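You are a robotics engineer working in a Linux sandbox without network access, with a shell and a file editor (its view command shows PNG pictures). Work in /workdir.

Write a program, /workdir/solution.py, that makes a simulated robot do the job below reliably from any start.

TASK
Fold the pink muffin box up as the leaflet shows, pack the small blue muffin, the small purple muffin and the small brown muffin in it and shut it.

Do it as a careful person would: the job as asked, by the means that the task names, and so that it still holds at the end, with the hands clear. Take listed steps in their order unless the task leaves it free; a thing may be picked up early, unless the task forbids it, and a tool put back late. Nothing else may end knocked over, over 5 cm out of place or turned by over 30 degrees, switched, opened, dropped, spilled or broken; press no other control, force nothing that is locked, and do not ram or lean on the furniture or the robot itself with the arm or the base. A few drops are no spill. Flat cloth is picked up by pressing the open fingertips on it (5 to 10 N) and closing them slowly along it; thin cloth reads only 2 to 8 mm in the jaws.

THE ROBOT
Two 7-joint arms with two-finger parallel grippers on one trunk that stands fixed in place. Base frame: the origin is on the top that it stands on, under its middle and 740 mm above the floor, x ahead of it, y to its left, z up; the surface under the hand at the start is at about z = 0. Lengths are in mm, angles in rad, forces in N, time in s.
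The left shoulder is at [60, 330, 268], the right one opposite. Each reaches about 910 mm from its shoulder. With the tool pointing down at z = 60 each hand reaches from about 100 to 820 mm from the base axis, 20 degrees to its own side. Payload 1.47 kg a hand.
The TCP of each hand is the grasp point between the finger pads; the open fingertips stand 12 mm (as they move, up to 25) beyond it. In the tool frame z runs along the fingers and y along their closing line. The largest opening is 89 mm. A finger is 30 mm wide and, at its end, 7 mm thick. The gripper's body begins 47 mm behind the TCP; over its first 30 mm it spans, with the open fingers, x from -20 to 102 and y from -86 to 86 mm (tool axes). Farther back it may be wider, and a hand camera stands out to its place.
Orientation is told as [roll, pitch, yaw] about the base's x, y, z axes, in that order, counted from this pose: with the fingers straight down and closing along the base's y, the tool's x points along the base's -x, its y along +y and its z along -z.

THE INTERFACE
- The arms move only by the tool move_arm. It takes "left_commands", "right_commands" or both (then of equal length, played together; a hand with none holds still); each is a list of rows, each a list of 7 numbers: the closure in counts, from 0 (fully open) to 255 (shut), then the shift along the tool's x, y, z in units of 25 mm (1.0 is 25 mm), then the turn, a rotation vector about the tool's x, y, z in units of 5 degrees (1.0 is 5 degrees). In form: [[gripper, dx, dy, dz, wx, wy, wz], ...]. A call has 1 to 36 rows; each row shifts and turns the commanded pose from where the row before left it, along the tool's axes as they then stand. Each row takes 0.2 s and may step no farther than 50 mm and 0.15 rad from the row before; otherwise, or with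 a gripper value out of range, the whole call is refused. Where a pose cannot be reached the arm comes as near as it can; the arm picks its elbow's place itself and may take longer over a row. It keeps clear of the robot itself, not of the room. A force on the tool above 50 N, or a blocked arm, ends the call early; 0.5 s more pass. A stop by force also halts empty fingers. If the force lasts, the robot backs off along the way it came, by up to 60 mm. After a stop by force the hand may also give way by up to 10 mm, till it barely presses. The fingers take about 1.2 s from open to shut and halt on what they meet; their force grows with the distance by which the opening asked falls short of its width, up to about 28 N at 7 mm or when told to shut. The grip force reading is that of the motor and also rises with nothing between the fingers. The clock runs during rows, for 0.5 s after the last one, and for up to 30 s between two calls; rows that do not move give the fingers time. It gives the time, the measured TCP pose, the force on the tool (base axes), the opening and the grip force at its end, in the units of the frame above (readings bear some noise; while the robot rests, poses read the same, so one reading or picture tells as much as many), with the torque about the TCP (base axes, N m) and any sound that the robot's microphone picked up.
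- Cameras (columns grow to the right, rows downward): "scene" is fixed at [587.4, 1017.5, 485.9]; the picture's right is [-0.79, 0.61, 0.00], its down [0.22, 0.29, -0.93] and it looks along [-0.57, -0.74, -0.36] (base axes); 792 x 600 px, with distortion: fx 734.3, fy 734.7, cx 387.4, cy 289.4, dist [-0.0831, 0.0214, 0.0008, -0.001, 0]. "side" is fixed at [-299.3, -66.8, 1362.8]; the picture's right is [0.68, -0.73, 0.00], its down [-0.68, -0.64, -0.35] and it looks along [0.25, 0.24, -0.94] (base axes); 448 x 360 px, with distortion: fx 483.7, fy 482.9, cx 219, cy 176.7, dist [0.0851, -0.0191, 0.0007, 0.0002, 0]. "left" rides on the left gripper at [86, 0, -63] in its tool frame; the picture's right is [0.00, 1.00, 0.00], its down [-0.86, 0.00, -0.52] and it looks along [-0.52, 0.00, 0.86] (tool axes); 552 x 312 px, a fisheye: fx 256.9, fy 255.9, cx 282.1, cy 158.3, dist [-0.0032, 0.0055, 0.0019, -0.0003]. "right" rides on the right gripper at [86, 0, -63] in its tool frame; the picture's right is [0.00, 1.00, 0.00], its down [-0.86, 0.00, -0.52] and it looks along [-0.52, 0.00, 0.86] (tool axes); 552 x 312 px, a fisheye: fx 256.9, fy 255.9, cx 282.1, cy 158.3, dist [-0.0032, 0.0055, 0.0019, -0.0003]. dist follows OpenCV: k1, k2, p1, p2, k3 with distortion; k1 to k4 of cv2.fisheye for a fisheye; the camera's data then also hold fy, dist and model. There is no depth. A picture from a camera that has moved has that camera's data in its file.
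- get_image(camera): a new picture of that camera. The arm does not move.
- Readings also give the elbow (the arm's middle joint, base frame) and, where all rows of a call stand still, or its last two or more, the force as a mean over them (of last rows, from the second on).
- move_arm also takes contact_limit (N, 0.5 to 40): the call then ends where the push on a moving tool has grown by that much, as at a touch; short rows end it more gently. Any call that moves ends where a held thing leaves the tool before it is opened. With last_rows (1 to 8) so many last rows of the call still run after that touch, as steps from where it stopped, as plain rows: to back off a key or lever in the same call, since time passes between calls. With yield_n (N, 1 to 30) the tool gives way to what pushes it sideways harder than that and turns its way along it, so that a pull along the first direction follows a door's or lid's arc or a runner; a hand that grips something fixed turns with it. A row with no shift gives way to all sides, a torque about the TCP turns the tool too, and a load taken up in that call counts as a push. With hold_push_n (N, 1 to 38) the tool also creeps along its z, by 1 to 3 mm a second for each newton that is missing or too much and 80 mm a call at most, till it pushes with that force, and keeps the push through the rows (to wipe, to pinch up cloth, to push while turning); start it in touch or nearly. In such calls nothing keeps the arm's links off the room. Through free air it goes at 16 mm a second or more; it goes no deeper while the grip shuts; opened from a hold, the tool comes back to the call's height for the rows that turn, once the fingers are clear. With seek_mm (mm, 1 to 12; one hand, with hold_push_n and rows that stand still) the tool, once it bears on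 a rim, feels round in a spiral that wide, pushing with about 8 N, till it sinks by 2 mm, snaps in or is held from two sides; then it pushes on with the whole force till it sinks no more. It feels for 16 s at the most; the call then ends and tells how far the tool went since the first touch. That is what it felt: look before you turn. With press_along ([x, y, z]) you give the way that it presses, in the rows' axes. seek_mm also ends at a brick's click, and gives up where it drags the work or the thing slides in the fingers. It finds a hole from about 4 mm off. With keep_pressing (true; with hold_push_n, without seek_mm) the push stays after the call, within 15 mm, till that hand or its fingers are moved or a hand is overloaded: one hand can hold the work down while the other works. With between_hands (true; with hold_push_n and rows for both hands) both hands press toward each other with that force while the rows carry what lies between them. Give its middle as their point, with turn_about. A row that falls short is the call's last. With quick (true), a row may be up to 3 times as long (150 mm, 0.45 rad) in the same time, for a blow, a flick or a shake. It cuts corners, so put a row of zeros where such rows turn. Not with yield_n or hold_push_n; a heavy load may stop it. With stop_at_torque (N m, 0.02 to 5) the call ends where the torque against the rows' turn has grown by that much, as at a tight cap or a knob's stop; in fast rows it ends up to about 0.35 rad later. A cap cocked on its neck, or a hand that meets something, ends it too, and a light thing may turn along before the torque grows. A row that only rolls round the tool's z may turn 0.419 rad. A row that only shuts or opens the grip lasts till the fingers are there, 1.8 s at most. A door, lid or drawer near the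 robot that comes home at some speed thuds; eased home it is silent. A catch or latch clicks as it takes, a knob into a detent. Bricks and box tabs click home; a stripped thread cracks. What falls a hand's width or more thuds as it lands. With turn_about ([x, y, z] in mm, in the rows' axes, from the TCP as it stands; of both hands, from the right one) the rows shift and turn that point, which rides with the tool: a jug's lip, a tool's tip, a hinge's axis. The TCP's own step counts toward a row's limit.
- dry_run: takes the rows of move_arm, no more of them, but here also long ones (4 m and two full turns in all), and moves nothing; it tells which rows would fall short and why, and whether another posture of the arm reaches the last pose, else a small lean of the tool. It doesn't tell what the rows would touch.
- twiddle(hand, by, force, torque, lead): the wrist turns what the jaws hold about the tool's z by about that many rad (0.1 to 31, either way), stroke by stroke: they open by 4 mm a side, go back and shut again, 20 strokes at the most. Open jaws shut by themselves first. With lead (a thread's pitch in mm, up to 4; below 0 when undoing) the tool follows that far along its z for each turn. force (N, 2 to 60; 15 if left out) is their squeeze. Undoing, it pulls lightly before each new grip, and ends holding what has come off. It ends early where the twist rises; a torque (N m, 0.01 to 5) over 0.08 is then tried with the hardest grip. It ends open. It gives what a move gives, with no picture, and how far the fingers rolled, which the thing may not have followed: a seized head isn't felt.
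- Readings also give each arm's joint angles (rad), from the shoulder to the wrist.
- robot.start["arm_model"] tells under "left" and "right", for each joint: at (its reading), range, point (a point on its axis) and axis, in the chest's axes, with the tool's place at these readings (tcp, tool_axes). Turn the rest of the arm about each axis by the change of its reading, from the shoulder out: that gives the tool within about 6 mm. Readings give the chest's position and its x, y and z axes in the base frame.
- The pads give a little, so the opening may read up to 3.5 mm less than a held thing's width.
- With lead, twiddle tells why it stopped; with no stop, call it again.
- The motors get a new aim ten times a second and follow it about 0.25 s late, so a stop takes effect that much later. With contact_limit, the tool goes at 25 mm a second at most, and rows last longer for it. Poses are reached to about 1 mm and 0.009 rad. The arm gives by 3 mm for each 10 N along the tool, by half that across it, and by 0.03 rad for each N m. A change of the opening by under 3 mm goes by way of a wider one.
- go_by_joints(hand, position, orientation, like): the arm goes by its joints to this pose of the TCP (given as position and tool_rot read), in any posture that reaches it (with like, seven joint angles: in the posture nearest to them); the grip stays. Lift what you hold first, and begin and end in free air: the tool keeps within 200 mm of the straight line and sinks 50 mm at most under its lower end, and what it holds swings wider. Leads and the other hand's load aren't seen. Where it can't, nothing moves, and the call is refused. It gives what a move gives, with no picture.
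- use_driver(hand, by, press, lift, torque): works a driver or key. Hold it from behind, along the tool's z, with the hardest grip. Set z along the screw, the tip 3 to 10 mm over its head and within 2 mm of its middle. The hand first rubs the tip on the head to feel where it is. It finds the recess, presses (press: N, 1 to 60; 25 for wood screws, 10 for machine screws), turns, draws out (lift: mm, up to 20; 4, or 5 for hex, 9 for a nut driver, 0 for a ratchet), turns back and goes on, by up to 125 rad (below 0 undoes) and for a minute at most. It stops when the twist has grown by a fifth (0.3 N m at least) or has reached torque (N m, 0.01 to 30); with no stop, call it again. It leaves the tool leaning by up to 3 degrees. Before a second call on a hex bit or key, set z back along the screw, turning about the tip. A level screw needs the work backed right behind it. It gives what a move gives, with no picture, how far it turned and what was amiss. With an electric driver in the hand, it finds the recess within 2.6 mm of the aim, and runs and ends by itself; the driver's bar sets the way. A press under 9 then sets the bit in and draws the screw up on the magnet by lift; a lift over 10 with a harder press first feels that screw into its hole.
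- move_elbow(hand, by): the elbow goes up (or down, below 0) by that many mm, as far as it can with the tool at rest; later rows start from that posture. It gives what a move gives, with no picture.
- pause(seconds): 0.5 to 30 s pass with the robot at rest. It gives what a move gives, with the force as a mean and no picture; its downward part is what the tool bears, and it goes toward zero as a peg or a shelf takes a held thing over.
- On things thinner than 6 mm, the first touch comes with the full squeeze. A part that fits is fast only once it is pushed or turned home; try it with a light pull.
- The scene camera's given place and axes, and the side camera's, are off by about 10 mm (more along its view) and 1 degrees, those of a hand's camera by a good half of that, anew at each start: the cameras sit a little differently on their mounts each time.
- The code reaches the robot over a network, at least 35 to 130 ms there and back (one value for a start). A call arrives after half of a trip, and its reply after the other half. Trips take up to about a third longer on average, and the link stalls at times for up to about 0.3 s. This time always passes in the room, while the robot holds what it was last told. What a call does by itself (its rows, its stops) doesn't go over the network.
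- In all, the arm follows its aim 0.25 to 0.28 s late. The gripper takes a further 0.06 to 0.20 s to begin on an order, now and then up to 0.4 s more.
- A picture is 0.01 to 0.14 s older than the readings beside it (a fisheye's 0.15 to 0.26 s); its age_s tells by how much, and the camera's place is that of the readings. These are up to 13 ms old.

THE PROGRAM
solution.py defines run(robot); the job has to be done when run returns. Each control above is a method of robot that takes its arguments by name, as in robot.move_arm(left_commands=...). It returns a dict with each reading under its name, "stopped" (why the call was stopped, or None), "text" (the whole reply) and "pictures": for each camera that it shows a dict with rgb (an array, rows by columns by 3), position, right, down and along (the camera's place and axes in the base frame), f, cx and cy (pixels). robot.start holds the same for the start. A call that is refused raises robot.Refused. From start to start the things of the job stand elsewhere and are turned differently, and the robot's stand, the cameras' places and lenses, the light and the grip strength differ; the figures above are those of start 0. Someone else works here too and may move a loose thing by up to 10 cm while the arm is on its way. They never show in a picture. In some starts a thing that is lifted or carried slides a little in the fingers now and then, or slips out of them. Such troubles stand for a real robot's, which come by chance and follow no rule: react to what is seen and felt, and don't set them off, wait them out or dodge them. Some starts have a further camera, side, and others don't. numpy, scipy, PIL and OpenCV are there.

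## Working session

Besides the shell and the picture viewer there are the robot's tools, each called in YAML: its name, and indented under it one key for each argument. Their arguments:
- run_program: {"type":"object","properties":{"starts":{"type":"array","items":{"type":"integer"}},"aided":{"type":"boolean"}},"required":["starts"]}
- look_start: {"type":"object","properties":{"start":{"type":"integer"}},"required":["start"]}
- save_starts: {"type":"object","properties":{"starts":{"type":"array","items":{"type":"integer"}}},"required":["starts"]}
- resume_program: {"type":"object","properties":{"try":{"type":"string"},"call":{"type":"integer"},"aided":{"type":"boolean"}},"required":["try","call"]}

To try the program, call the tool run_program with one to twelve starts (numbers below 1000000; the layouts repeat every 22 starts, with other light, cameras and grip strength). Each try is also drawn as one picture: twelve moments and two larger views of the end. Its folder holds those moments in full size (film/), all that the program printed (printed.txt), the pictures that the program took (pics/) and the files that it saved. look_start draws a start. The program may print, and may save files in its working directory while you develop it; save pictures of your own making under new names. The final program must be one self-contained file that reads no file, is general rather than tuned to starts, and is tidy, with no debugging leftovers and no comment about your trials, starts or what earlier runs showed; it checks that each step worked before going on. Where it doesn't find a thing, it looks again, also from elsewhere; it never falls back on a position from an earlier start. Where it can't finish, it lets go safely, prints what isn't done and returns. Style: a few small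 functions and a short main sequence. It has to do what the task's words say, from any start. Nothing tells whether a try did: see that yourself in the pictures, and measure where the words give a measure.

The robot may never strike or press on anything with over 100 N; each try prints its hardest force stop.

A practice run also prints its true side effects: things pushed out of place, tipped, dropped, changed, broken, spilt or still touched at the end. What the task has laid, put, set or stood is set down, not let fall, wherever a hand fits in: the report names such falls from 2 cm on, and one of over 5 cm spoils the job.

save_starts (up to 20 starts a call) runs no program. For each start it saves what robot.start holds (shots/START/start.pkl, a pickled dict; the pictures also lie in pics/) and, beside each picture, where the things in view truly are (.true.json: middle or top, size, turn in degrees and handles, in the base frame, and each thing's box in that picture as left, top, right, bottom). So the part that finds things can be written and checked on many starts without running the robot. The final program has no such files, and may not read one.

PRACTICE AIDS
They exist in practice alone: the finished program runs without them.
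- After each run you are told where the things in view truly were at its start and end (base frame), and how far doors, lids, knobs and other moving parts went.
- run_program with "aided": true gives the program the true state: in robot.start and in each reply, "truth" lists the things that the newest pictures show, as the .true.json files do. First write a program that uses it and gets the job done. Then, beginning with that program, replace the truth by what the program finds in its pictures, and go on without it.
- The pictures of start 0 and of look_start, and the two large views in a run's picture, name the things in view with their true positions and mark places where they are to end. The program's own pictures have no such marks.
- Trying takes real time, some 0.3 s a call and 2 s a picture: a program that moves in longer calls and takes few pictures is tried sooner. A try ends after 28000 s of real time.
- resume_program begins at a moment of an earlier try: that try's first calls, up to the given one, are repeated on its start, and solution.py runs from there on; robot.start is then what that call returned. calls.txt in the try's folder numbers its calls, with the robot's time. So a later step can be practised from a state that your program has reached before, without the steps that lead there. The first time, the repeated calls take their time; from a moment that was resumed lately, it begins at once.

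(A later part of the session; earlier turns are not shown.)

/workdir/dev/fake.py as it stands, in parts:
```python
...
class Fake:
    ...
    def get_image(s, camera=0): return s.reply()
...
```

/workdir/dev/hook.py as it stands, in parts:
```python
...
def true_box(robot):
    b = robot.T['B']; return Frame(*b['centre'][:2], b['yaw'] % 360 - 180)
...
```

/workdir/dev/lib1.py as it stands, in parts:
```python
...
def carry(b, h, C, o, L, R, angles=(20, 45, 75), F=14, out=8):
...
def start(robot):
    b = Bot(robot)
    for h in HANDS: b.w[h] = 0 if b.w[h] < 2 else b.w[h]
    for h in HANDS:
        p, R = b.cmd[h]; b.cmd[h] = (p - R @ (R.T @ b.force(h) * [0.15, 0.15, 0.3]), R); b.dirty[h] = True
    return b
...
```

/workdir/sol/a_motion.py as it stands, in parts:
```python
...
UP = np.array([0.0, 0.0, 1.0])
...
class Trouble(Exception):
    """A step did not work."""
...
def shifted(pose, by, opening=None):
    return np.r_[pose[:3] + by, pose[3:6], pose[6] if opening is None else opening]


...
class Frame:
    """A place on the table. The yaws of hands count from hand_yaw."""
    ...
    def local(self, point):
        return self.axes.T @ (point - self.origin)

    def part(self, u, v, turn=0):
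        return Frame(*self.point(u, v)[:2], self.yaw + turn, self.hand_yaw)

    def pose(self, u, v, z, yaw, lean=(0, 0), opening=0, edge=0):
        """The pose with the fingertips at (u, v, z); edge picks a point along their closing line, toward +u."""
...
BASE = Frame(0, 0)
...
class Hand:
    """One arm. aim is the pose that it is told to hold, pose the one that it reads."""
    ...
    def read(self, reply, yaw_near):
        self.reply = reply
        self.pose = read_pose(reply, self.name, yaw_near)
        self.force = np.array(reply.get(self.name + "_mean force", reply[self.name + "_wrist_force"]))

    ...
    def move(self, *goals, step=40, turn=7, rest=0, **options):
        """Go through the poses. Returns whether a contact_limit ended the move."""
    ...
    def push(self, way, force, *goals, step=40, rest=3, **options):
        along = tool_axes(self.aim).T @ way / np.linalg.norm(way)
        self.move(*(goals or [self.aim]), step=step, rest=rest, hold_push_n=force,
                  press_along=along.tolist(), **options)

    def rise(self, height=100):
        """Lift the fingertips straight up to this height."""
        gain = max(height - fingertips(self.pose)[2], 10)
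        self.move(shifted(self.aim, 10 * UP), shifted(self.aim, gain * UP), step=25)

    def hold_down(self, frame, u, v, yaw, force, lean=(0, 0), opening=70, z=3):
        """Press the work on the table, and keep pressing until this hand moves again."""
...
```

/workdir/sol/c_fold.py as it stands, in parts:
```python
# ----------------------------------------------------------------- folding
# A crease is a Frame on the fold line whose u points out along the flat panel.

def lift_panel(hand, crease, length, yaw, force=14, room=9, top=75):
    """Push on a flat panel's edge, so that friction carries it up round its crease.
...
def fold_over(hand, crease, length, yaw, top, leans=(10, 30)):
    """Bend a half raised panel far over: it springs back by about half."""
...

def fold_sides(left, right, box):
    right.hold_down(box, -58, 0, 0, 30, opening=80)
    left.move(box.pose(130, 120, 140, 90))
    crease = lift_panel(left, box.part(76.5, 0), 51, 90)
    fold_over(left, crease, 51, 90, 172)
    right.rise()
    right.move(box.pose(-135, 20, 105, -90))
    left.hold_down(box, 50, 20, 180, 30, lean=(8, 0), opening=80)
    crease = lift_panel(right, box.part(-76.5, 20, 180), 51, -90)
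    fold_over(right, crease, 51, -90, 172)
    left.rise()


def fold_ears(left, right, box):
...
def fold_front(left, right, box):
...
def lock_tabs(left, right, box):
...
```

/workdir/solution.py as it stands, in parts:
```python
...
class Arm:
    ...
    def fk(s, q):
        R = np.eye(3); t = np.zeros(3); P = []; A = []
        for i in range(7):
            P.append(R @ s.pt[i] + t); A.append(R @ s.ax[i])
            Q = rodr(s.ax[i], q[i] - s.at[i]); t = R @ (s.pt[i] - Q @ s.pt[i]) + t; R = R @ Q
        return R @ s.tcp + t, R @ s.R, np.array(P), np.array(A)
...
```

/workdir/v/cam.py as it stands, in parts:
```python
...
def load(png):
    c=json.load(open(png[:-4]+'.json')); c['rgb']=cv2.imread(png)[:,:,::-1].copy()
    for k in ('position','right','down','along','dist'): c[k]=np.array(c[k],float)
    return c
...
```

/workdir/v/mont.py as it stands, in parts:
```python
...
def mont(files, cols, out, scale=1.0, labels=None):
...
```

```bash
cd /workdir; cat dev/fake.py; python3 -c "
import pickle,numpy as np
m=pickle.load(open('shots/0/start.pkl','rb'))['arm_model']['right']
print(np.degrees(m['range']).round(0))"
```

```text
"""kinematic stand-in: python3 dev/fake.py cx cy [rec.pkl to take the start from]"""
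import sys, os, pickle, runpy, numpy as np
os.makedirs('/tmp/fake', exist_ok=True); os.chdir('/tmp/fake')
S = runpy.run_path('/workdir/solution.py'); globals().update({k: S[k] for k in ('Rot','rpy2R','R2rpy','Arm','HANDS','cloud','log','tool_axes')})
def RD(a,b,c): return tool_axes([0,0,0,c,0,0])
class Fake:
    Refused = RuntimeError
    def __init__(s):
        st = pickle.load(open('/workdir/shots/0/start.pkl', 'rb')); s.A = {h: Arm(h, st['arm_model'][h]) for h in HANDS}
        s.box = [float(x) for x in sys.argv[1:3]]
        s.P = {'left': (np.array([300., 330, 330]), RD(0, 0, 90)), 'right': (np.array([330., -150, 130]), RD(0, 0, 0))}
        if len(sys.argv) > 3:
            f = open(sys.argv[3], 'rb')
            try:
                while 1: r = pickle.load(f)[1]; s.P = {h: (np.array(r[h + '_position']), rpy2R(r[h + '_tool_rot'])) for h in HANDS} if 'left_position' in r else s.P
            except EOFError: pass
        s.q = {h: s.A[h].posture(*s.P[h]) for h in HANDS}; s.w = {h: 0 for h in HANDS}; s.t = 0
        s.start = s.reply(); s.start['arm_model'] = st['arm_model']
    def reply(s, F=0):
        r = dict(stopped=None, text='', clock=s.t, pictures={}, truth=[dict(name='pink muffin box', centre=[*s.box, 2], yaw=180, tilt=0), dict(name='box leaflet', centre=[410, s.box[1], 133], yaw=-90, tilt=0)])
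        for h in HANDS:
            r.update({h + '_position': s.P[h][0].copy(), h + '_tool_rot': R2rpy(s.P[h][1]), h + '_wrist_force': np.array([0, 0, F * 0.45]), h + '_grip_width': s.w[h], h + '_joint angles': s.q[h].copy(), h + '_elbow': np.zeros(3), h + '_moment': np.zeros(3), h+'_grip_force': 0})
        return r
    def move_arm(s, left_commands=None, right_commands=None, **kw):
        for h, rows in zip(HANDS, (left_commands, right_commands)):
            if not rows: continue
            assert len(rows) <= 36; worst = {}
            for r in rows:
                p, R = s.P[h]; d = np.array(r[1:4]) * 25; w = np.radians(np.array(r[4:]) * 5)
                assert np.linalg.norm(d) <= 50 and (np.linalg.norm(w) <= 0.15 or np.linalg.norm(w[:2]) < 1e-6), r
                if 'contact_limit' in kw and (p + R @ [0, 0, S['tip_reach'](s.w[h])])[2] < 1:
                    r = s.reply(); r['stopped'] = 'stopped in row 1: the force on the tool changed by as much as was asked'; return r
                s.P[h] = (p + R @ d, R @ Rot.from_rotvec(w).as_matrix()); s.w[h] = 88.9 * (1 - r[0] / 255)
                A = s.A[h]; q = s.q[h] = A.ik(s.q[h], *s.P[h], q0=s.q[h] * [1, 1, 0, 1, 1, 1, 1], k=0.05, it=20)
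                C = cloud(*s.P[h], s.w[h], A.fk(q)[2]); H = C[:-32]; W = C[:-24]
                m = np.degrees(np.minimum(q - A.rng[:, 0], A.rng[:, 1] - q))
                for k, v in (('joint%d' % (m.argmin() + 1), m.min() - (15 if m.argmin() != 3 else 4)), ('column', (np.hypot(*(W[:, :2] - A.pt[0][:2]).T) - W[:, 3]).min() - 85), ('pole', (np.hypot(*W[:, :2].T) - W[:, 3]).min() - 75), ('far', 3 - np.linalg.norm(A.fk(q)[0] - s.P[h][0]))):
                    if v < worst.get(k, 0): worst[k] = round(v)
            if 'press_along' in kw:
                p, R = s.P[h]; s.P[h] = (p + R @ np.array(kw['press_along']) * kw['hold_push_n'] * 0.2, R) if 0 else (p, R)
            if worst: log('  WARN', h, worst)
        s.t += 0.5 + 0.2 * len(left_commands or right_commands)
        return s.reply(kw.get('hold_push_n', 0))
    def go_by_joints(s, hand, position, orientation, like):
        s.P[hand] = (np.array(position), rpy2R(orientation)); s.q[hand] = np.array(like); return s.reply()
    def get_image(s, camera=0): return s.reply()
    def pause(s, seconds): return s.reply()
f = Fake(); S['run'](f); print('time', round(f.t))
L = open('log.txt').read().split('\n')
for i, l in enumerate(L):
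    if 'WARN' in l or 'GAP' in l or 'TROUBLE' in l: print(l[:110], '>>', next((x for x in L[i:] if x.startswith('#')), '')[:40])
[[-175.  175.]
 [-116.  118.]
 [-175.  175.]
 [  -3.  181.]
 [-175.  175.]
 [ -95.  178.]
 [-175.  175.]]
```

View /workdir/start0/pics/000_scene.png

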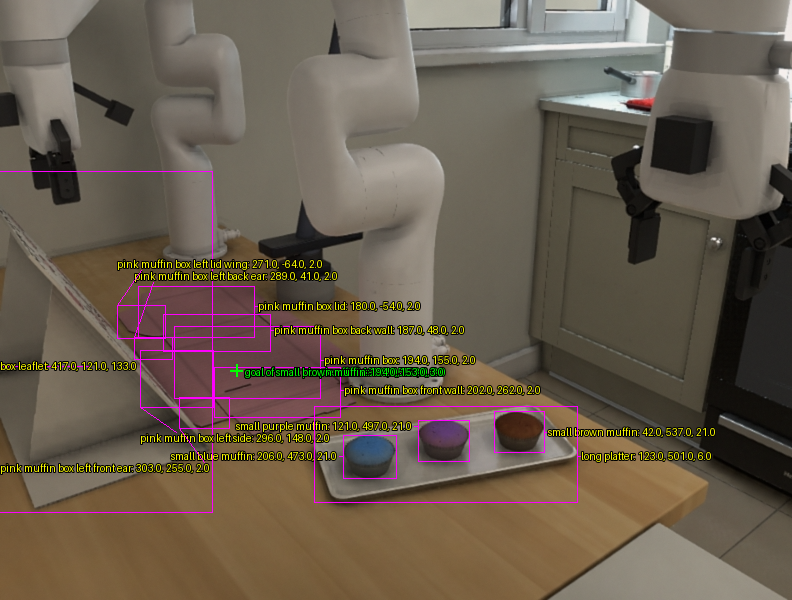

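```bash
cd /workdir; python3 - <<'E'
p='sol/c_fold.py'; s=open(p).read()
s=s.replace('''def fold_sides(left, right, box):
    right.hold_down(box, -58, 0, 0, 30, opening=80)
    left.move(box.pose(130, 120, 140, 90))
    crease = lift_panel(left, box.part(76.5, 0), 51, 90)
    fold_over(left, crease, 51, 90, 172)
    right.rise()
    right.move(box.pose(-135, 20, 105, -90))
    left.hold_down''','''def carry(hand, box, goal, u, v, yaw):
    """Slide the box to goal by one of its standing walls."""
    hand.move(box.pose(u, v, 100, yaw, opening=60), box.pose(u, v, 22, yaw, opening=60))
    hand.move(box.pose(u, v, 22, yaw), step=3, rest=6)
    if not 0.5 < hand.pose[6] < 14:
        raise Trouble("no wall of the box is between the fingers")
    hand.move(goal.pose(u, v, 22, yaw), step=12, turn=2, rest=2)
    hand.move(shifted(hand.aim, 0, opening=60), rest=4)
    hand.rise()


def fold_far_side(left, right, box):
    right.hold_down(box, -58, 0, -10, 30, opening=80)
    left.move(box.pose(130, 120, 140, 90))
    crease = lift_panel(left, box.part(76.5, 0), 51, 90)
    fold_over(left, crease, 51, 90, 172)
    right.rise()
    right.move(WORK.pose(-135, 20, 105, -90))


def fold_near_side(left, right, box):
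    left.hold_down''')
s=s.replace("# A crease is a Frame","WORK = Frame(335, -135)\n# A crease is a Frame")
open(p,'w').write(s)
E
cat > dev/pre.py <<'E'
def see(robot):
    robot.get_image('side' if 'side' in robot.start['pictures'] else 'scene'); return true_box(robot)
def push_leaflet(left, right, robot):
    for h, y in ((left, 330), (right, -330)):
        h.move(shifted(h.aim, (345 - h.aim[2]) * UP), BASE.pose(330, y, 320, np.sign(y) * 90))
    t = robot.T['box leaflet']; x, y = t['centre'][:2]
    hand = right if y > 0 else left
    hand.move(BASE.pose(x - 140, y, 320, 0, opening=80), BASE.pose(x - 140, y, 20, 0, opening=80))
    hand.move(BASE.pose(497, y, 20, 0, opening=80), step=15)
    hand.move(BASE.pose(400, y, 110, 0, opening=80))
    if hand is left: left.move(BASE.pose(330, 330, 200, 90))
def slide_blank(right, robot, goal):
    for k in range(4):
        box = see(robot)
        d = goal.origin - box.origin
        if np.linalg.norm(d) < 20: break
        u, v, _ = box.local(np.array([max(box.origin[0], 165), -100, 0]))
        u, v = np.clip(u, -50, 100), np.clip(v, -60, 50)
        right.hold_down(box, u, v, -90, 7, opening=0)
        right.push(-UP, 7, shifted(right.aim, d), step=15, rest=1)
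        right.rise()
    return box
E
cat > dev/f1.py <<'E'
def main(robot):
    left, right = Hand(robot, 'left'), Hand(robot, 'right')
    push_leaflet(left, right, robot)
    box = slide_blank(right, robot, Frame(335, -115))
    fold_far_side(left, right, box)
    carry(left, see(robot), WORK, 76.5, 0, 90)
    fold_near_side(left, right, see(robot))
    fold_ears(left, right, see(robot))
    box = fold_front(left, right, see(robot))
    lock_tabs(left, right, box)
    robot.get_image('scene')
E
sed -i 's#dev/hook.py#dev/hook.py dev/pre.py#' dev/mk; dev/mk f1
sed -i "s/s.start = s.reply(); /s.start = s.reply(); s.start['pictures'] = {}; /; s/h + '_grip_width': s.w\[h\]/h + '_grip_width': max(s.w[h], 2)/" dev/fake.py
python3 dev/fake.py 335 -135
```

```text
time 184
  WARN right {'joint4': -3} >> #70 fold_ear R[ 262.7 -180.4 12. ] w11 |
TROUBLE a panel's edge was not felt where it was seen >> #98 run pic scene |
```

run_program:
  starts: [0,3,6]
  aided: true

```text
start 0: the program ran to its end; ended at 14 s after 4 calls; force stops 0; side effects: none; picture: runs/035_start0/film.png
truly, at the start (base frame, mm): pink muffin box middle [194.0, 155.0, 2.0], turned 176.0 degrees; small blue muffin middle [206.0, 473.0, 21.0], turned -111.0 degrees; pink muffin box inside top [194.0, 153.0, 3.0], turned 176.0 degrees; small purple muffin middle [121.0, 497.0, 21.0], turned -41.0 degrees; small brown muffin middle [42.0, 537.0, 21.0], turned 29.0 degrees; box leaflet middle [417.0, 121.0, 133.0], turned -92.0 degrees; pink muffin box left back ear middle [289.0, 41.0, 2.0], turned to 0.0 degrees (shut 90.0, open 0.0); pink muffin box left side middle [296.0, 148.0, 2.0], turned to -0.0 degrees (shut 90.0, open 0.0); pink muffin box left lid wing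 middle [271.0, -64.0, 2.0], turned to 0.0 degrees (shut 90.0, open 0.0); pink muffin box back wall middle [187.0, 48.0, 2.0], turned to -0.0 degrees (shut 90.0, open 0.0); pink muffin box left front ear middle [303.0, 255.0, 2.0], turned to -0.0 degrees (shut 90.0, open 0.0); pink muffin box lid middle [180.0, -54.0, 2.0], turned to 0.0 degrees (shut 90.0, open 0.0); folded blue t-shirt middle [292.0, 871.0, 31.0], turned -89.0 degrees; long platter middle [123.0, 501.0, 6.0], turned 69.0 degrees; folded navy t-shirt middle [295.0, 875.0, 10.0], turned -91.0 degrees; pink muffin box front wall middle [202.0, 262.0, 2.0], turned to -0.0 degrees (shut 90.0, open 0.0)
truly, at the end (base frame, mm): pink muffin box middle [194.0, 155.0, 2.0], turned 176.0 degrees; small blue muffin middle [206.0, 473.0, 21.0], turned -111.0 degrees; pink muffin box inside top [194.0, 153.0, 3.0], turned 176.0 degrees; small purple muffin middle [121.0, 497.0, 21.0], turned -41.0 degrees; small brown muffin middle [42.0, 537.0, 21.0], turned 29.0 degrees; box leaflet middle [417.0, 121.0, 133.0], turned -92.0 degrees; pink muffin box left front ear middle [303.0, 255.0, 2.0], turned to -0.0 degrees (shut 90.0, open 0.0); pink muffin box inner wall middle [205.0, 319.0, 2.0], turned to 0.0 degrees (shut 90.0, open 0.0); pink muffin box wall top middle [204.0, 291.0, 2.0], turned to -0.0 degrees (shut 90.0, open 0.0); pink muffin box left lid wing middle [271.0, -64.0, 2.0], turned to 0.0 degrees (shut 90.0, open 0.0); pink muffin box front wall middle [202.0, 262.0, 2.0], turned to -0.0 degrees (shut 90.0, open 0.0); pink muffin box lid flap middle [174.0, -151.0, 2.0], turned to 0.0 degrees (shut 90.0, open 0.0); pink muffin box left side middle [296.0, 148.0, 2.0], turned to -0.0 degrees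 (shut 90.0, open 0.0); pink muffin box lid middle [180.0, -54.0, 2.0], turned to 0.0 degrees (shut 90.0, open 0.0); pink muffin box left back ear middle [289.0, 41.0, 2.0], turned to 0.0 degrees (shut 90.0, open 0.0); pink muffin box right front ear middle [100.0, 269.0, 2.0], turned to -0.0 degrees (shut 90.0, open 0.0)
truly, parts that move: pink muffin box left back ear turns from 90 (shut) to 0 (open) degrees: 0 at the start, 0 to 0 on the way, 0 at the end; pink muffin box left side turns from 90 (shut) to 0 (open) degrees: -0 at the start, -0 to -0 on the way, -0 at the end; pink muffin box left lid wing turns from 90 (shut) to 0 (open) degrees: 0 at the start, 0 to 0 on the way, 0 at the end; pink muffin box back wall turns from 90 (shut) to 0 (open) degrees: -0 at the start, -0 to -0 on the way, -0 at the end; pink muffin box left front ear turns from 90 (shut) to 0 (open) degrees: -0 at the start, -0 to -0 on the way, -0 at the end; pink muffin box lid turns from 90 (shut) to 0 (open) degrees: 0 at the start, 0 to 0 on the way, 0 at the end; pink muffin box front wall turns from 90 (shut) to 0 (open) degrees: -0 at the start, -0 to -0 on the way, -0 at the end; pink muffin box inner wall turns from 90 (shut) to 0 (open) degrees: 0 at the start, 0 to 0 on the way, 0 at the end

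start 3: the program ran to its end; ended at 29 s after 11 calls; force stops 1, the hardest at 50 N; side effects: none; picture: runs/035_start3/film.png
truly, at the start (base frame, mm): pink muffin box middle [74.0, -149.0, 2.0], turned 174.0 degrees; small blue muffin middle [98.0, 196.0, 21.0], turned 83.0 degrees; pink muffin box inside top [74.0, -151.0, 3.0], turned 174.0 degrees; small purple muffin middle [187.0, 193.0, 21.0], turned 153.0 degrees; small brown muffin middle [273.0, 174.0, 21.0], turned -137.0 degrees; box leaflet middle [336.0, -176.0, 133.0], turned -89.0 degrees; pink muffin box left front ear middle [187.0, -53.0, 2.0], turned to -0.0 degrees (shut 90.0, open 0.0); pink muffin box left side middle [176.0, -160.0, 2.0], turned to -0.0 degrees (shut 90.0, open 0.0); pink muffin box left back ear middle [165.0, -266.0, 2.0], turned to 0.0 degrees (shut 90.0, open 0.0); long platter middle [186.0, 189.0, 6.0], turned -97.0 degrees; pink muffin box front wall middle [85.0, -42.0, 2.0], turned to -0.0 degrees (shut 90.0, open 0.0); pink muffin box wall top middle [88.0, -14.0, 2.0], turned to -0.0 degrees (shut 90.0, open 0.0); pink muffin box inner wall middle [91.0, 15.0, 2.0], turned to 0.0 degrees (shut 90.0, open 0.0); pink muffin box back wall middle [63.0, -256.0, 2.0], turned to -0.0 degrees (shut 90.0, open 0.0); pink muffin box left lid wing middle [144.0, -370.0, 2.0], turned to 0.0 degrees (shut 90.0, open 0.0)
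truly, at the end (base frame, mm): pink muffin box middle [75.0, -149.0, 2.0], turned 174.0 degrees; small blue muffin middle [98.0, 196.0, 21.0], turned 83.0 degrees; pink muffin box inside top [75.0, -150.0, 3.0], turned 174.0 degrees; small purple muffin middle [187.0, 193.0, 21.0], turned 153.0 degrees; small brown muffin middle [273.0, 174.0, 21.0], turned -137.0 degrees; pink muffin box left side middle [177.0, -159.0, 2.0], turned to 0.0 degrees (shut 90.0, open 0.0); pink muffin box left front ear middle [188.0, -52.0, 2.0], turned to 0.1 degrees (shut 90.0, open 0.0); pink muffin box front wall middle [87.0, -42.0, 2.0], turned to 0.0 degrees (shut 90.0, open 0.0); pink muffin box wall top middle [90.0, -13.0, 2.0], turned to -0.0 degrees (shut 90.0, open 0.0); pink muffin box inner wall middle [93.0, 15.0, 2.0], turned to -0.0 degrees (shut 90.0, open 0.0); pink muffin box left back ear middle [166.0, -265.0, 2.0], turned to 0.1 degrees (shut 90.0, open 0.0); pink muffin box back wall middle [64.0, -255.0, 2.0], turned to 0.0 degrees (shut 90.0, open 0.0); pink muffin box right side middle [-26.0, -138.0, 2.0], turned to -0.0 degrees (shut 90.0, open 0.0); pink muffin box right front ear middle [-15.0, -31.0, 2.0], turned to 0.0 degrees (shut 90.0, open 0.0); pink muffin box right back ear middle [-37.0, -244.0, 2.0], turned to 0.0 degrees (shut 90.0, open 0.0); pink muffin box left lid wing middle [145.0, -370.0, 2.0], turned to 0.0 degrees (shut 90.0, open 0.0)
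truly, parts that move: pink muffin box left front ear turns from 90 (shut) to 0 (open) degrees: -0 at the start, -0 to 0.1 on the way, 0.1 at the end; pink muffin box left side turns from 90 (shut) to 0 (open) degrees: -0 at the start, -0 to -0 on the way, 0 at the end; pink muffin box left back ear turns from 90 (shut) to 0 (open) degrees: 0 at the start, 0 to 0.1 on the way, 0.1 at the end; pink muffin box front wall turns from 90 (shut) to 0 (open) degrees: -0 at the start, -0 to -0 on the way, 0 at the end; pink muffin box wall top turns from 90 (shut) to 0 (open) degrees: -0 at the start, -0 to -0 on the way, -0 at the end; pink muffin box inner wall turns from 90 (shut) to 0 (open) degrees: 0 at the start, 0 to 0 on the way, -0 at the end; pink muffin box back wall turns from 90 (shut) to 0 (open) degrees: -0 at the start, -0 to -0 on the way, 0 at the end; pink muffin box left lid wing turns from 90 (shut) to 0 (open) degrees: 0 at the start, 0 to 0 on the way, 0 at the end

start 6: the program ran to its end; ended at 14 s after 4 calls; force stops 0; side effects: none; picture: runs/035_start6/film.png
truly, at the start (base frame, mm): pink muffin box middle [152.0, 137.0, 2.0], turned -164.0 degrees; small blue muffin middle [105.0, 538.0, 21.0], turned 73.0 degrees; pink muffin box inside top [152.0, 136.0, 3.0], turned -164.0 degrees; small purple muffin middle [191.0, 520.0, 21.0], turned 143.0 degrees; small brown muffin middle [273.0, 487.0, 21.0], turned -147.0 degrees; box leaflet middle [423.0, 119.0, 133.0], turned -77.0 degrees; pink muffin box left back ear middle [279.0, 62.0, 2.0], turned to 0.0 degrees (shut 90.0, open 0.0); pink muffin box left lid wing middle [297.0, -42.0, 2.0], turned to 0.0 degrees (shut 90.0, open 0.0); pink muffin box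 left side middle [250.0, 165.0, 2.0], turned to -0.0 degrees (shut 90.0, open 0.0); pink muffin box back wall middle [181.0, 34.0, 2.0], turned to -0.0 degrees (shut 90.0, open 0.0); folded blue t-shirt middle [292.0, 871.0, 31.0], turned -89.0 degrees; pink muffin box lid middle [208.0, -64.0, 2.0], turned to 0.0 degrees (shut 90.0, open 0.0); long platter middle [190.0, 516.0, 6.0], turned -107.0 degrees; folded navy t-shirt middle [295.0, 875.0, 10.0], turned -91.0 degrees; pink muffin box left front ear middle [221.0, 268.0, 2.0], turned to -0.0 degrees (shut 90.0, open 0.0); pink muffin box lid flap middle [235.0, -158.0, 2.0], turned to 0.0 degrees (shut 90.0, open 0.0)
truly, at the end (base frame, mm): pink muffin box middle [152.0, 137.0, 2.0], turned -164.0 degrees; small blue muffin middle [105.0, 538.0, 21.0], turned 73.0 degrees; pink muffin box inside top [152.0, 136.0, 3.0], turned -164.0 degrees; small purple muffin middle [191.0, 520.0, 21.0], turned 143.0 degrees; small brown muffin middle [273.0, 487.0, 21.0], turned -147.0 degrees; box leaflet middle [423.0, 119.0, 133.0], turned -77.0 degrees; pink muffin box lid flap middle [235.0, -158.0, 2.0], turned to 0.0 degrees (shut 90.0, open 0.0); pink muffin box left front ear middle [221.0, 268.0, 2.0], turned to -0.0 degrees (shut 90.0, open 0.0); pink muffin box left lid wing middle [297.0, -42.0, 2.0], turned to 0.0 degrees (shut 90.0, open 0.0); pink muffin box lid middle [208.0, -64.0, 2.0], turned to 0.0 degrees (shut 90.0, open 0.0); pink muffin box left side middle [250.0, 165.0, 2.0], turned to -0.0 degrees (shut 90.0, open 0.0); pink muffin box wall top middle [115.0, 269.0, 2.0], turned to -0.0 degrees (shut 90.0, open 0.0); pink muffin box inner wall middle [107.0, 296.0, 2.0], turned to 0.0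 degrees (shut 90.0, open 0.0); pink muffin box front wall middle [123.0, 241.0, 2.0], turned to -0.0 degrees (shut 90.0, open 0.0); long platter middle [190.0, 516.0, 6.0], turned -107.0 degrees; pink muffin box left back ear middle [279.0, 62.0, 2.0], turned to 0.0 degrees (shut 90.0, open 0.0)
truly, parts that move: pink muffin box left back ear turns from 90 (shut) to 0 (open) degrees: 0 at the start, 0 to 0 on the way, 0 at the end; pink muffin box left lid wing turns from 90 (shut) to 0 (open) degrees: 0 at the start, 0 to 0 on the way, 0 at the end; pink muffin box left side turns from 90 (shut) to 0 (open) degrees: -0 at the start, -0 to -0 on the way, -0 at the end; pink muffin box back wall turns from 90 (shut) to 0 (open) degrees: -0 at the start, -0 to -0 on the way, -0 at the end; pink muffin box lid turns from 90 (shut) to 0 (open) degrees: 0 at the start, 0 to 0 on the way, 0 at the end; pink muffin box left front ear turns from 90 (shut) to 0 (open) degrees: -0 at the start, -0 to -0 on the way, -0 at the end; pink muffin box lid flap turns from 90 (shut) to 0 (open) degrees: 0 at the start, 0 to 0 on the way, 0 at the end; pink muffin box inner wall turns from 90 (shut) to 0 (open) degrees: 0 at the start, 0 to 0 on the way, 0 at the end
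```

```bash
cd /workdir; cat runs/035_start0/log.txt; for s in 3 6; do echo; tail -n 12 runs/035_start$s/log.txt; done
```

```text
#1 push_leaflet L[295.9 381.5 319.5] w12 | B(194,155 y-4.0) leaf(417,121 y-92) bl(206,473,21) br(42,537,21) pu(121,497,21)
#2 push_leaflet L[331.9 329.6 319.9] w0 |
#3 push_leaflet R[ 353.8 -178.5 317.9] w20 row 13: the arm was blocked (forearm on something outside) | the right forearm leant on something, up to 32 N
TROUBLE the right hand was stopped in row 13 (right hand): the arm was blocked (forearm on something outside); the commanded pose is now the measured one
#4 run pic scene |

#1 push_leaflet L[329.3 329.6 320.9] w0 | B(74,-149 y-6.0) leaf(336,-176 y-89) bl(98,196,21) br(273,174,21) pu(187,193,21)
#2 push_leaflet R[ 330.1 -328.9 319.9] w0 |
#3 push_leaflet L[ 195.9 -174.3 19.4] w80 |
#4 push_leaflet L[ 496.6 -175.6 19.1] w80 F[-2 0 2] | leaf(600,-179 y-90)
#5 push_leaflet L[ 398.9 -174.5 109.2] w80 |
#6 push_leaflet L[329.3 331.7 198.5] w0 |
#7 see pic side |
#8 hold_down R[ 162.8 -111.4 7.6] w0 |
#9 hold_down R[ 163.5 -110.2 2.3] w0 F[ 0 -1 5] |
#10 slide_blank R[ 166.6 -109.9 2.8] w0 row 2: the force on the tool passed its limit at 50 N (the readings are from after the stop) | B(75,-149 y-6.0)
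TROUBLE the right hand was stopped in row 2 (right hand): the force on the tool passed its limit at 50 N (the readings are from after the stop); the commanded pose is now the measured one
#11 run pic scene |

#1 push_leaflet L[303.3 371.2 320.2] w10 | B(152,137 y16.0) leaf(423,119 y-77) bl(105,538,21) br(273,487,21) pu(191,520,21)
#2 push_leaflet L[330.4 330.3 319.9] w0 |
#3 push_leaflet R[ 352.7 -165.4 318.8] w20 row 11: the arm was blocked (forearm on something outside) | the right forearm leant on something, up to 33 N
TROUBLE the right hand was stopped in row 11 (right hand): the arm was blocked (forearm on something outside); the commanded pose is now the measured one
#4 run pic scene |
```

View /workdir/runs/035_start0/film.png

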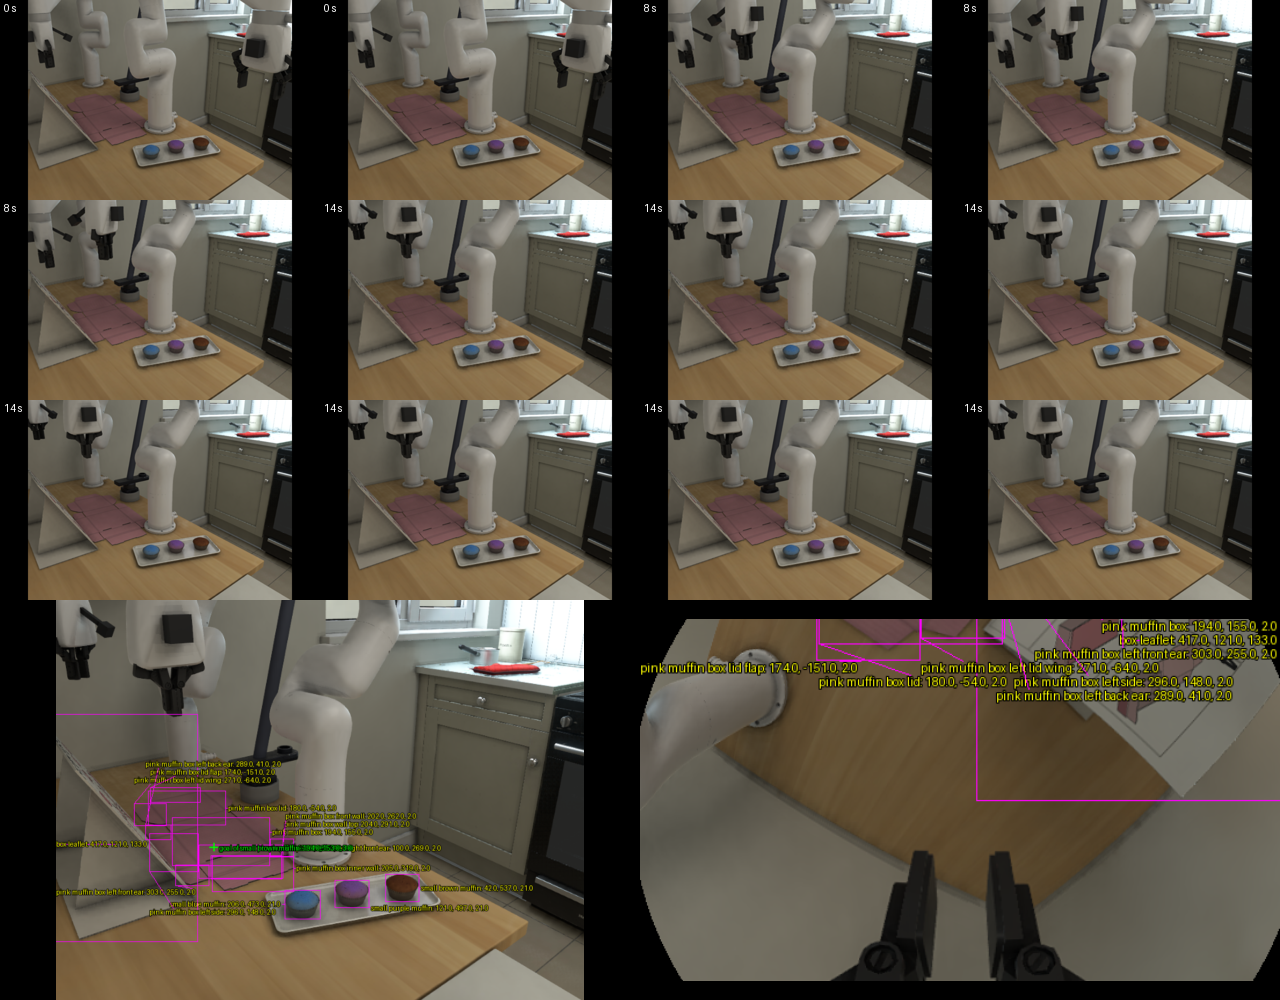

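```bash
cd /workdir; cat v/mont.py; python3 - <<'E'
import pickle
f=open('runs/035_start0/rec.pkl','rb')
for i in range(3):
    n,r=pickle.load(f)
print({k:v for k,v in r.items() if 'right' in k})
E
```

```text
import sys, cv2, numpy as np
def mont(files, cols, out, scale=1.0, labels=None):
    ims=[cv2.imread(f) if isinstance(f,str) else f for f in files]
    h=max(i.shape[0] for i in ims); w=max(i.shape[1] for i in ims)
    rows=(len(ims)+cols-1)//cols
    W=int(w*scale);H=int(h*scale)
    o=np.zeros((rows*H,cols*W,3),np.uint8)
    for k,i in enumerate(ims):
        i=cv2.resize(i,(int(i.shape[1]*scale),int(i.shape[0]*scale)),interpolation=cv2.INTER_AREA if scale<1 else cv2.INTER_CUBIC)
        if labels: cv2.putText(i,str(labels[k]),(4,16),0,0.5,(0,255,255),1)
        o[k//cols*H:k//cols*H+i.shape[0],k%cols*W:k%cols*W+i.shape[1]]=i
    cv2.imwrite(out,o)
{'right_position': [353.7, -178.4, 343.2], 'right_tool_rot': [0.0, -0.004, -0.951], 'right_wrist_force': [0.7, -0.6, -0.7], 'right_moment': [-0.03, -0.01, 0.0], 'right_grip_width': 20.5, 'right_grip_force': 0.1, 'right_joint angles': [0.436, -0.501, 0.033, 2.18, 0.012, 1.463, -1.728], 'right_elbow': [-26.1, -369.3, 550.5], "right joints allow a turn about the tool's z of": [6.109, -2.793], 'the right forearm leant on something, up to 32 N': '', 'stopped in row 13 (right hand)': 'the arm was blocked (forearm on something outside); the commanded pose is now the measured one'}
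```

```bash
cd /workdir; python3 - <<'E'
import pickle,glob,json,numpy as np
for s in range(20):
    T={}
    for f in glob.glob(f'shots/{s}/pics/*.true.json'):
        d=json.load(open(f)); d=d if isinstance(d,list) else d.get('things',d)
        for t in d: T[t['name']]=t
    print(s,[(n[:14],[round(x) for x in (t.get('centre') or t.get('top'))[:2]]) for n,t in T.items() if 'muffin' not in n and 'leaflet' not in n and 'platter' not in n][:4])
out=[]
for f in sorted(glob.glob('runs/*_start0/rec.pkl')):
    F=open(f,'rb')
    try:
        while 1:
            x=pickle.load(F)
            for r in (x if isinstance(x,list) else [x]):
                r=r[-1] if isinstance(r,tuple) else r
                if isinstance(r,dict) and 'right_elbow' in r: out.append((f[5:8],r['right_elbow'],r['right_joint angles'][0],r['right_position']))
    except Exception as e: pass
out.sort(key=lambda o:o[1][1]-60*np.cos(o[2]))
seen=set()
for o in out:
    k=(o[0],round(o[1][1]/8))
    if k in seen: continue
    seen.add(k); print(o[0],o[1],round(np.degrees(o[2])),o[3],round(o[1][1]-60*np.cos(o[2])))
    if len(seen)>14: break
E
```

```text
0 [('folded blue t-', [292, 871]), ('folded navy t-', [295, 875])]
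1 [('folded blue t-', [292, 871]), ('folded navy t-', [295, 875])]
2 [('folded blue t-', [292, 871]), ('folded navy t-', [295, 875])]
3 []
4 [('folded blue t-', [292, 871]), ('folded navy t-', [295, 875])]
5 [('folded blue t-', [292, 571])]
6 [('folded blue t-', [292, 871]), ('folded navy t-', [295, 875])]
7 []
8 []
9 [('folded blue t-', [292, 871]), ('folded navy t-', [295, 875])]
10 [('folded blue t-', [292, 871])]
11 [('folded blue t-', [292, 871]), ('folded navy t-', [295, 875])]
12 []
13 [('folded blue t-', [292, 871]), ('folded navy t-', [295, 875])]
14 [('folded blue t-', [292, 871]), ('folded navy t-', [295, 875])]
15 [('folded blue t-', [292, 621]), ('folded navy t-', [295, 625])]
16 [('folded blue t-', [292, 571])]
17 [('folded blue t-', [292, 871])]
18 [('folded blue t-', [292, 871]), ('folded navy t-', [295, 875])]
19 [('folded blue t-', [292, 871]), ('folded navy t-', [295, 875])]
033 [-70.4, -402.7, 526.5] 37 [201.3, -115.2, 130.9] -451
035 [-26.1, -369.3, 550.5] 25 [353.7, -178.4, 343.2] -424
033 [10.4, -380.8, 557.3] 45 [274.4, -131.8, 106.0] -424
023 [-39.9, -368.0, 544.7] 27 [281.0, -153.8, 129.0] -422
032 [-94.5, -362.7, 522.8] 23 [208.6, -104.9, 128.2] -418
031 [-38.9, -359.6, 545.8] 14 [335.3, -282.1, 128.4] -418
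030 [-44.1, -359.7, 546.4] 15 [332.3, -275.9, 127.6] -418
032 [-1.2, -352.5, 561.4] 29 [284.0, -130.2, 105.4] -405
014 [31.7, -366.9, 563.5] 54 [279.2, -20.1, 300.4] -403
015 [32.7, -366.9, 560.7] 54 [280.0, -21.0, 299.7] -403
013 [31.7, -366.9, 563.5] 54 [279.7, -20.1, 299.6] -402
016 [32.7, -365.9, 560.7] 53 [279.9, -20.4, 299.5] -402
023 [9.8, -342.5, 561.9] 23 [320.9, -155.0, 113.8] -398
033 [67.2, -339.1, 564.1] 18 [427.1, -303.4, 109.9] -396
007 [176.6, -424.5, 525.1] 123 [229.8, -26.5, 193.5] -392
```

```bash
cd /workdir; python3 - <<'E'
import sys; sys.path.insert(0,'v')
from mont import mont
import os,cv2
fs=[f'shots/{s}/pics/000_scene.png' for s in (1,2,4,6,9,10,11,13,14,17,18,19)]
mont(fs,4,'v/m.png',0.42,labels=(1,2,4,6,9,10,11,13,14,17,18,19))
E
cat runs/035_start0/calls.txt; python3 - <<'E'
import pickle
f=open('/workdir/runs/035_start6/rec.pkl','rb')
for i in range(3):
    n,r=pickle.load(f)
print({k:v for k,v in r.items() if 'right_' in k})
E
```

```text
1 8.2 s move_arm
2 9.8 s move_arm
3 13.8 s move_arm
4 13.9 s get_image
{'right_position': [352.8, -165.4, 344.1], 'right_tool_rot': [-0.002, 0.002, -0.923], 'right_wrist_force': [-0.5, 0.5, 0.7], 'right_moment': [0.03, 0.0, 0.0], 'right_grip_width': 20.4, 'right_grip_force': 0.0, 'right_joint angles': [0.496, -0.48, 0.012, 2.162, 0.007, 1.461, -1.712], 'right_elbow': [-17.7, -371.2, 552.3]}
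```

View /workdir/v/m.png

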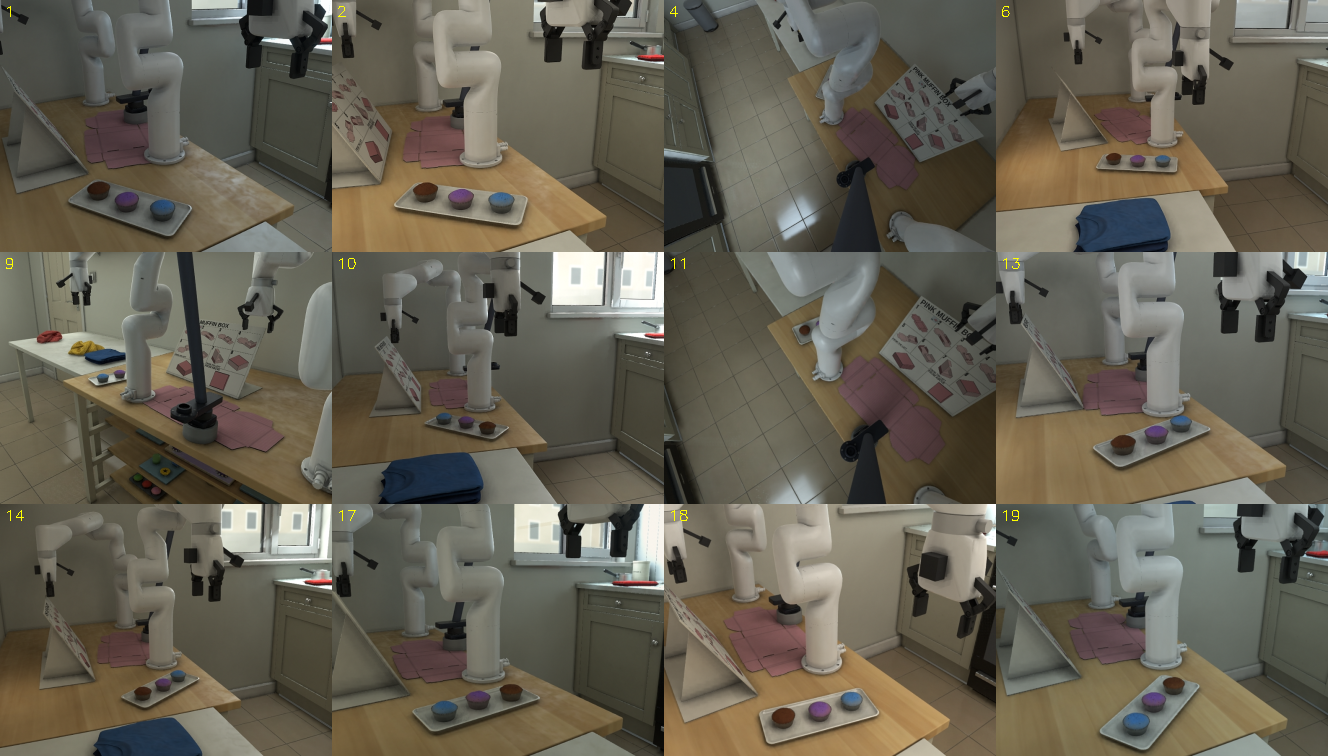

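```bash
cd /workdir; cat v/cam.py; mkdir -p /tmp/fake; cd /tmp/fake; python3 - <<'E'
import runpy,pickle,glob,numpy as np
S=runpy.run_path('/workdir/solution.py'); A=S['Arm']('right',pickle.load(open('/workdir/shots/0/start.pkl','rb'))['arm_model']['right'])
out=[]
for f in sorted(glob.glob('/workdir/runs/*_start[06]/rec.pkl')):
    F=open(f,'rb')
    try:
        while 1:
            x=pickle.load(F)
            for r in (x if isinstance(x,list) else [x]):
                r=r[-1] if isinstance(r,tuple) else r
                if isinstance(r,dict) and 'right_elbow' in r:
                    p,R,P,X=A.fk(np.array(r['right_joint angles']))
                    K=P[4]+X[4]*((P[3]-P[4])@X[4])
                    out.append((f[14:17],np.array(r['right_elbow']),P[3],K,X[3].round(2).tolist(),np.array(r['right_position'])))
    except Exception as e: pass
out.sort(key=lambda o:o[3][1]); seen=set()
for o in out:
    k=(o[0],round(o[3][1]/8))
    if k in seen: continue
    seen.add(k); print(*o)
    if len(seen)>9: break
E
```

```text
import json, cv2, numpy as np
def load(png):
    c=json.load(open(png[:-4]+'.json')); c['rgb']=cv2.imread(png)[:,:,::-1].copy()
    for k in ('position','right','down','along','dist'): c[k]=np.array(c[k],float)
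    return c
def project(c,P):
    P=np.asarray(P,float)-c['position']
    x,y,z=P@c['right'],P@c['down'],P@c['along']
    d=c['dist']
    if c['model']=='fisheye':
        r=np.hypot(x,y)+1e-9; t=np.arctan2(r,z); td=t*(1+d[0]*t**2+d[1]*t**4+d[2]*t**6+d[3]*t**8)
        u,v=x/r*td,y/r*td
    else:
        z=np.maximum(z,1e-6);a,b=x/z,y/z;r2=np.minimum(a*a+b*b,2);k=1+d[0]*r2+d[1]*r2**2+d[4]*r2**3
        u=a*k+2*d[2]*a*b+d[3]*(r2+2*a*a);v=b*k+d[2]*(r2+2*b*b)+2*d[3]*a*b
    return np.stack([c['f']*u+c['cx'],c['fy']*v+c['cy']],-1)
def plane(c,o,ex,ey,w,h,s):
    X,Y=np.meshgrid(np.arange(int(w*s))/s,np.arange(int(h*s))/s)
    P=np.array(o)+X[...,None]*np.array(ex)+Y[...,None]*np.array(ey)
    uv=project(c,P).astype(np.float32)
    return cv2.remap(c['rgb'],uv[...,0],uv[...,1],cv2.INTER_CUBIC)[:,:,::-1].copy()
007 [ 176.6 -424.5  525.1] [ 175.3 -424.   525.7] [ 219.5 -401.8  585.2] [-0.81, 0.33, 0.48] [229.8 -26.5 193.5]
007 [ 225.5 -412.2  503.7] [ 224.3 -411.7  502.3] [ 283.  -371.7  533.2] [-0.64, 0.47, 0.61] [188.4 -48.1  58.2]
035 [ -17.7 -371.2  552.3] [ -18.4 -371.7  552. ] [ -11.1 -367.1  629. ] [-0.49, 0.87, -0.01] [ 352.8 -165.4  344.1]
035 [ -26.1 -369.3  550.5] [ -26.6 -368.5  550. ] [ -19.7 -363.6  627. ] [-0.45, 0.89, -0.02] [ 353.7 -178.4  343.2]
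033 [ -70.4 -402.7  526.5] [ -69.7 -401.8  526. ] [ -53.1 -354.2  584.8] [-0.79, 0.57, -0.24] [ 201.3 -115.2  130.9]
031 [ -38.9 -359.6  545.8] [ -40.  -359.5  546.7] [  11.6 -352.6  604.1] [-0.18, 0.98, 0.04] [ 335.3 -282.1  128.4]
032 [ -45.5 -358.3  547.4] [ -42.9 -360.2  545.5] [   8.7 -351.9  602.8] [-0.2, 0.98, 0.03] [ 330.6 -276.9  126.1]
030 [ -44.1 -359.7  546.4] [ -41.7 -360.1  546. ] [   9.5 -351.8  603.5] [-0.2, 0.98, 0.03] [ 332.3 -275.9  127.6]
015 [  32.7 -366.9  560.7] [  31.  -368.2  561.6] [  42.5 -351.4  636.4] [-0.81, 0.58, -0.0] [280.  -21.  299.7]
013 [  31.7 -366.9  563.5] [  31.4 -367.8  561.7] [  43.  -350.8  636.4] [-0.81, 0.58, -0.0] [279.7 -20.1 299.6]
```

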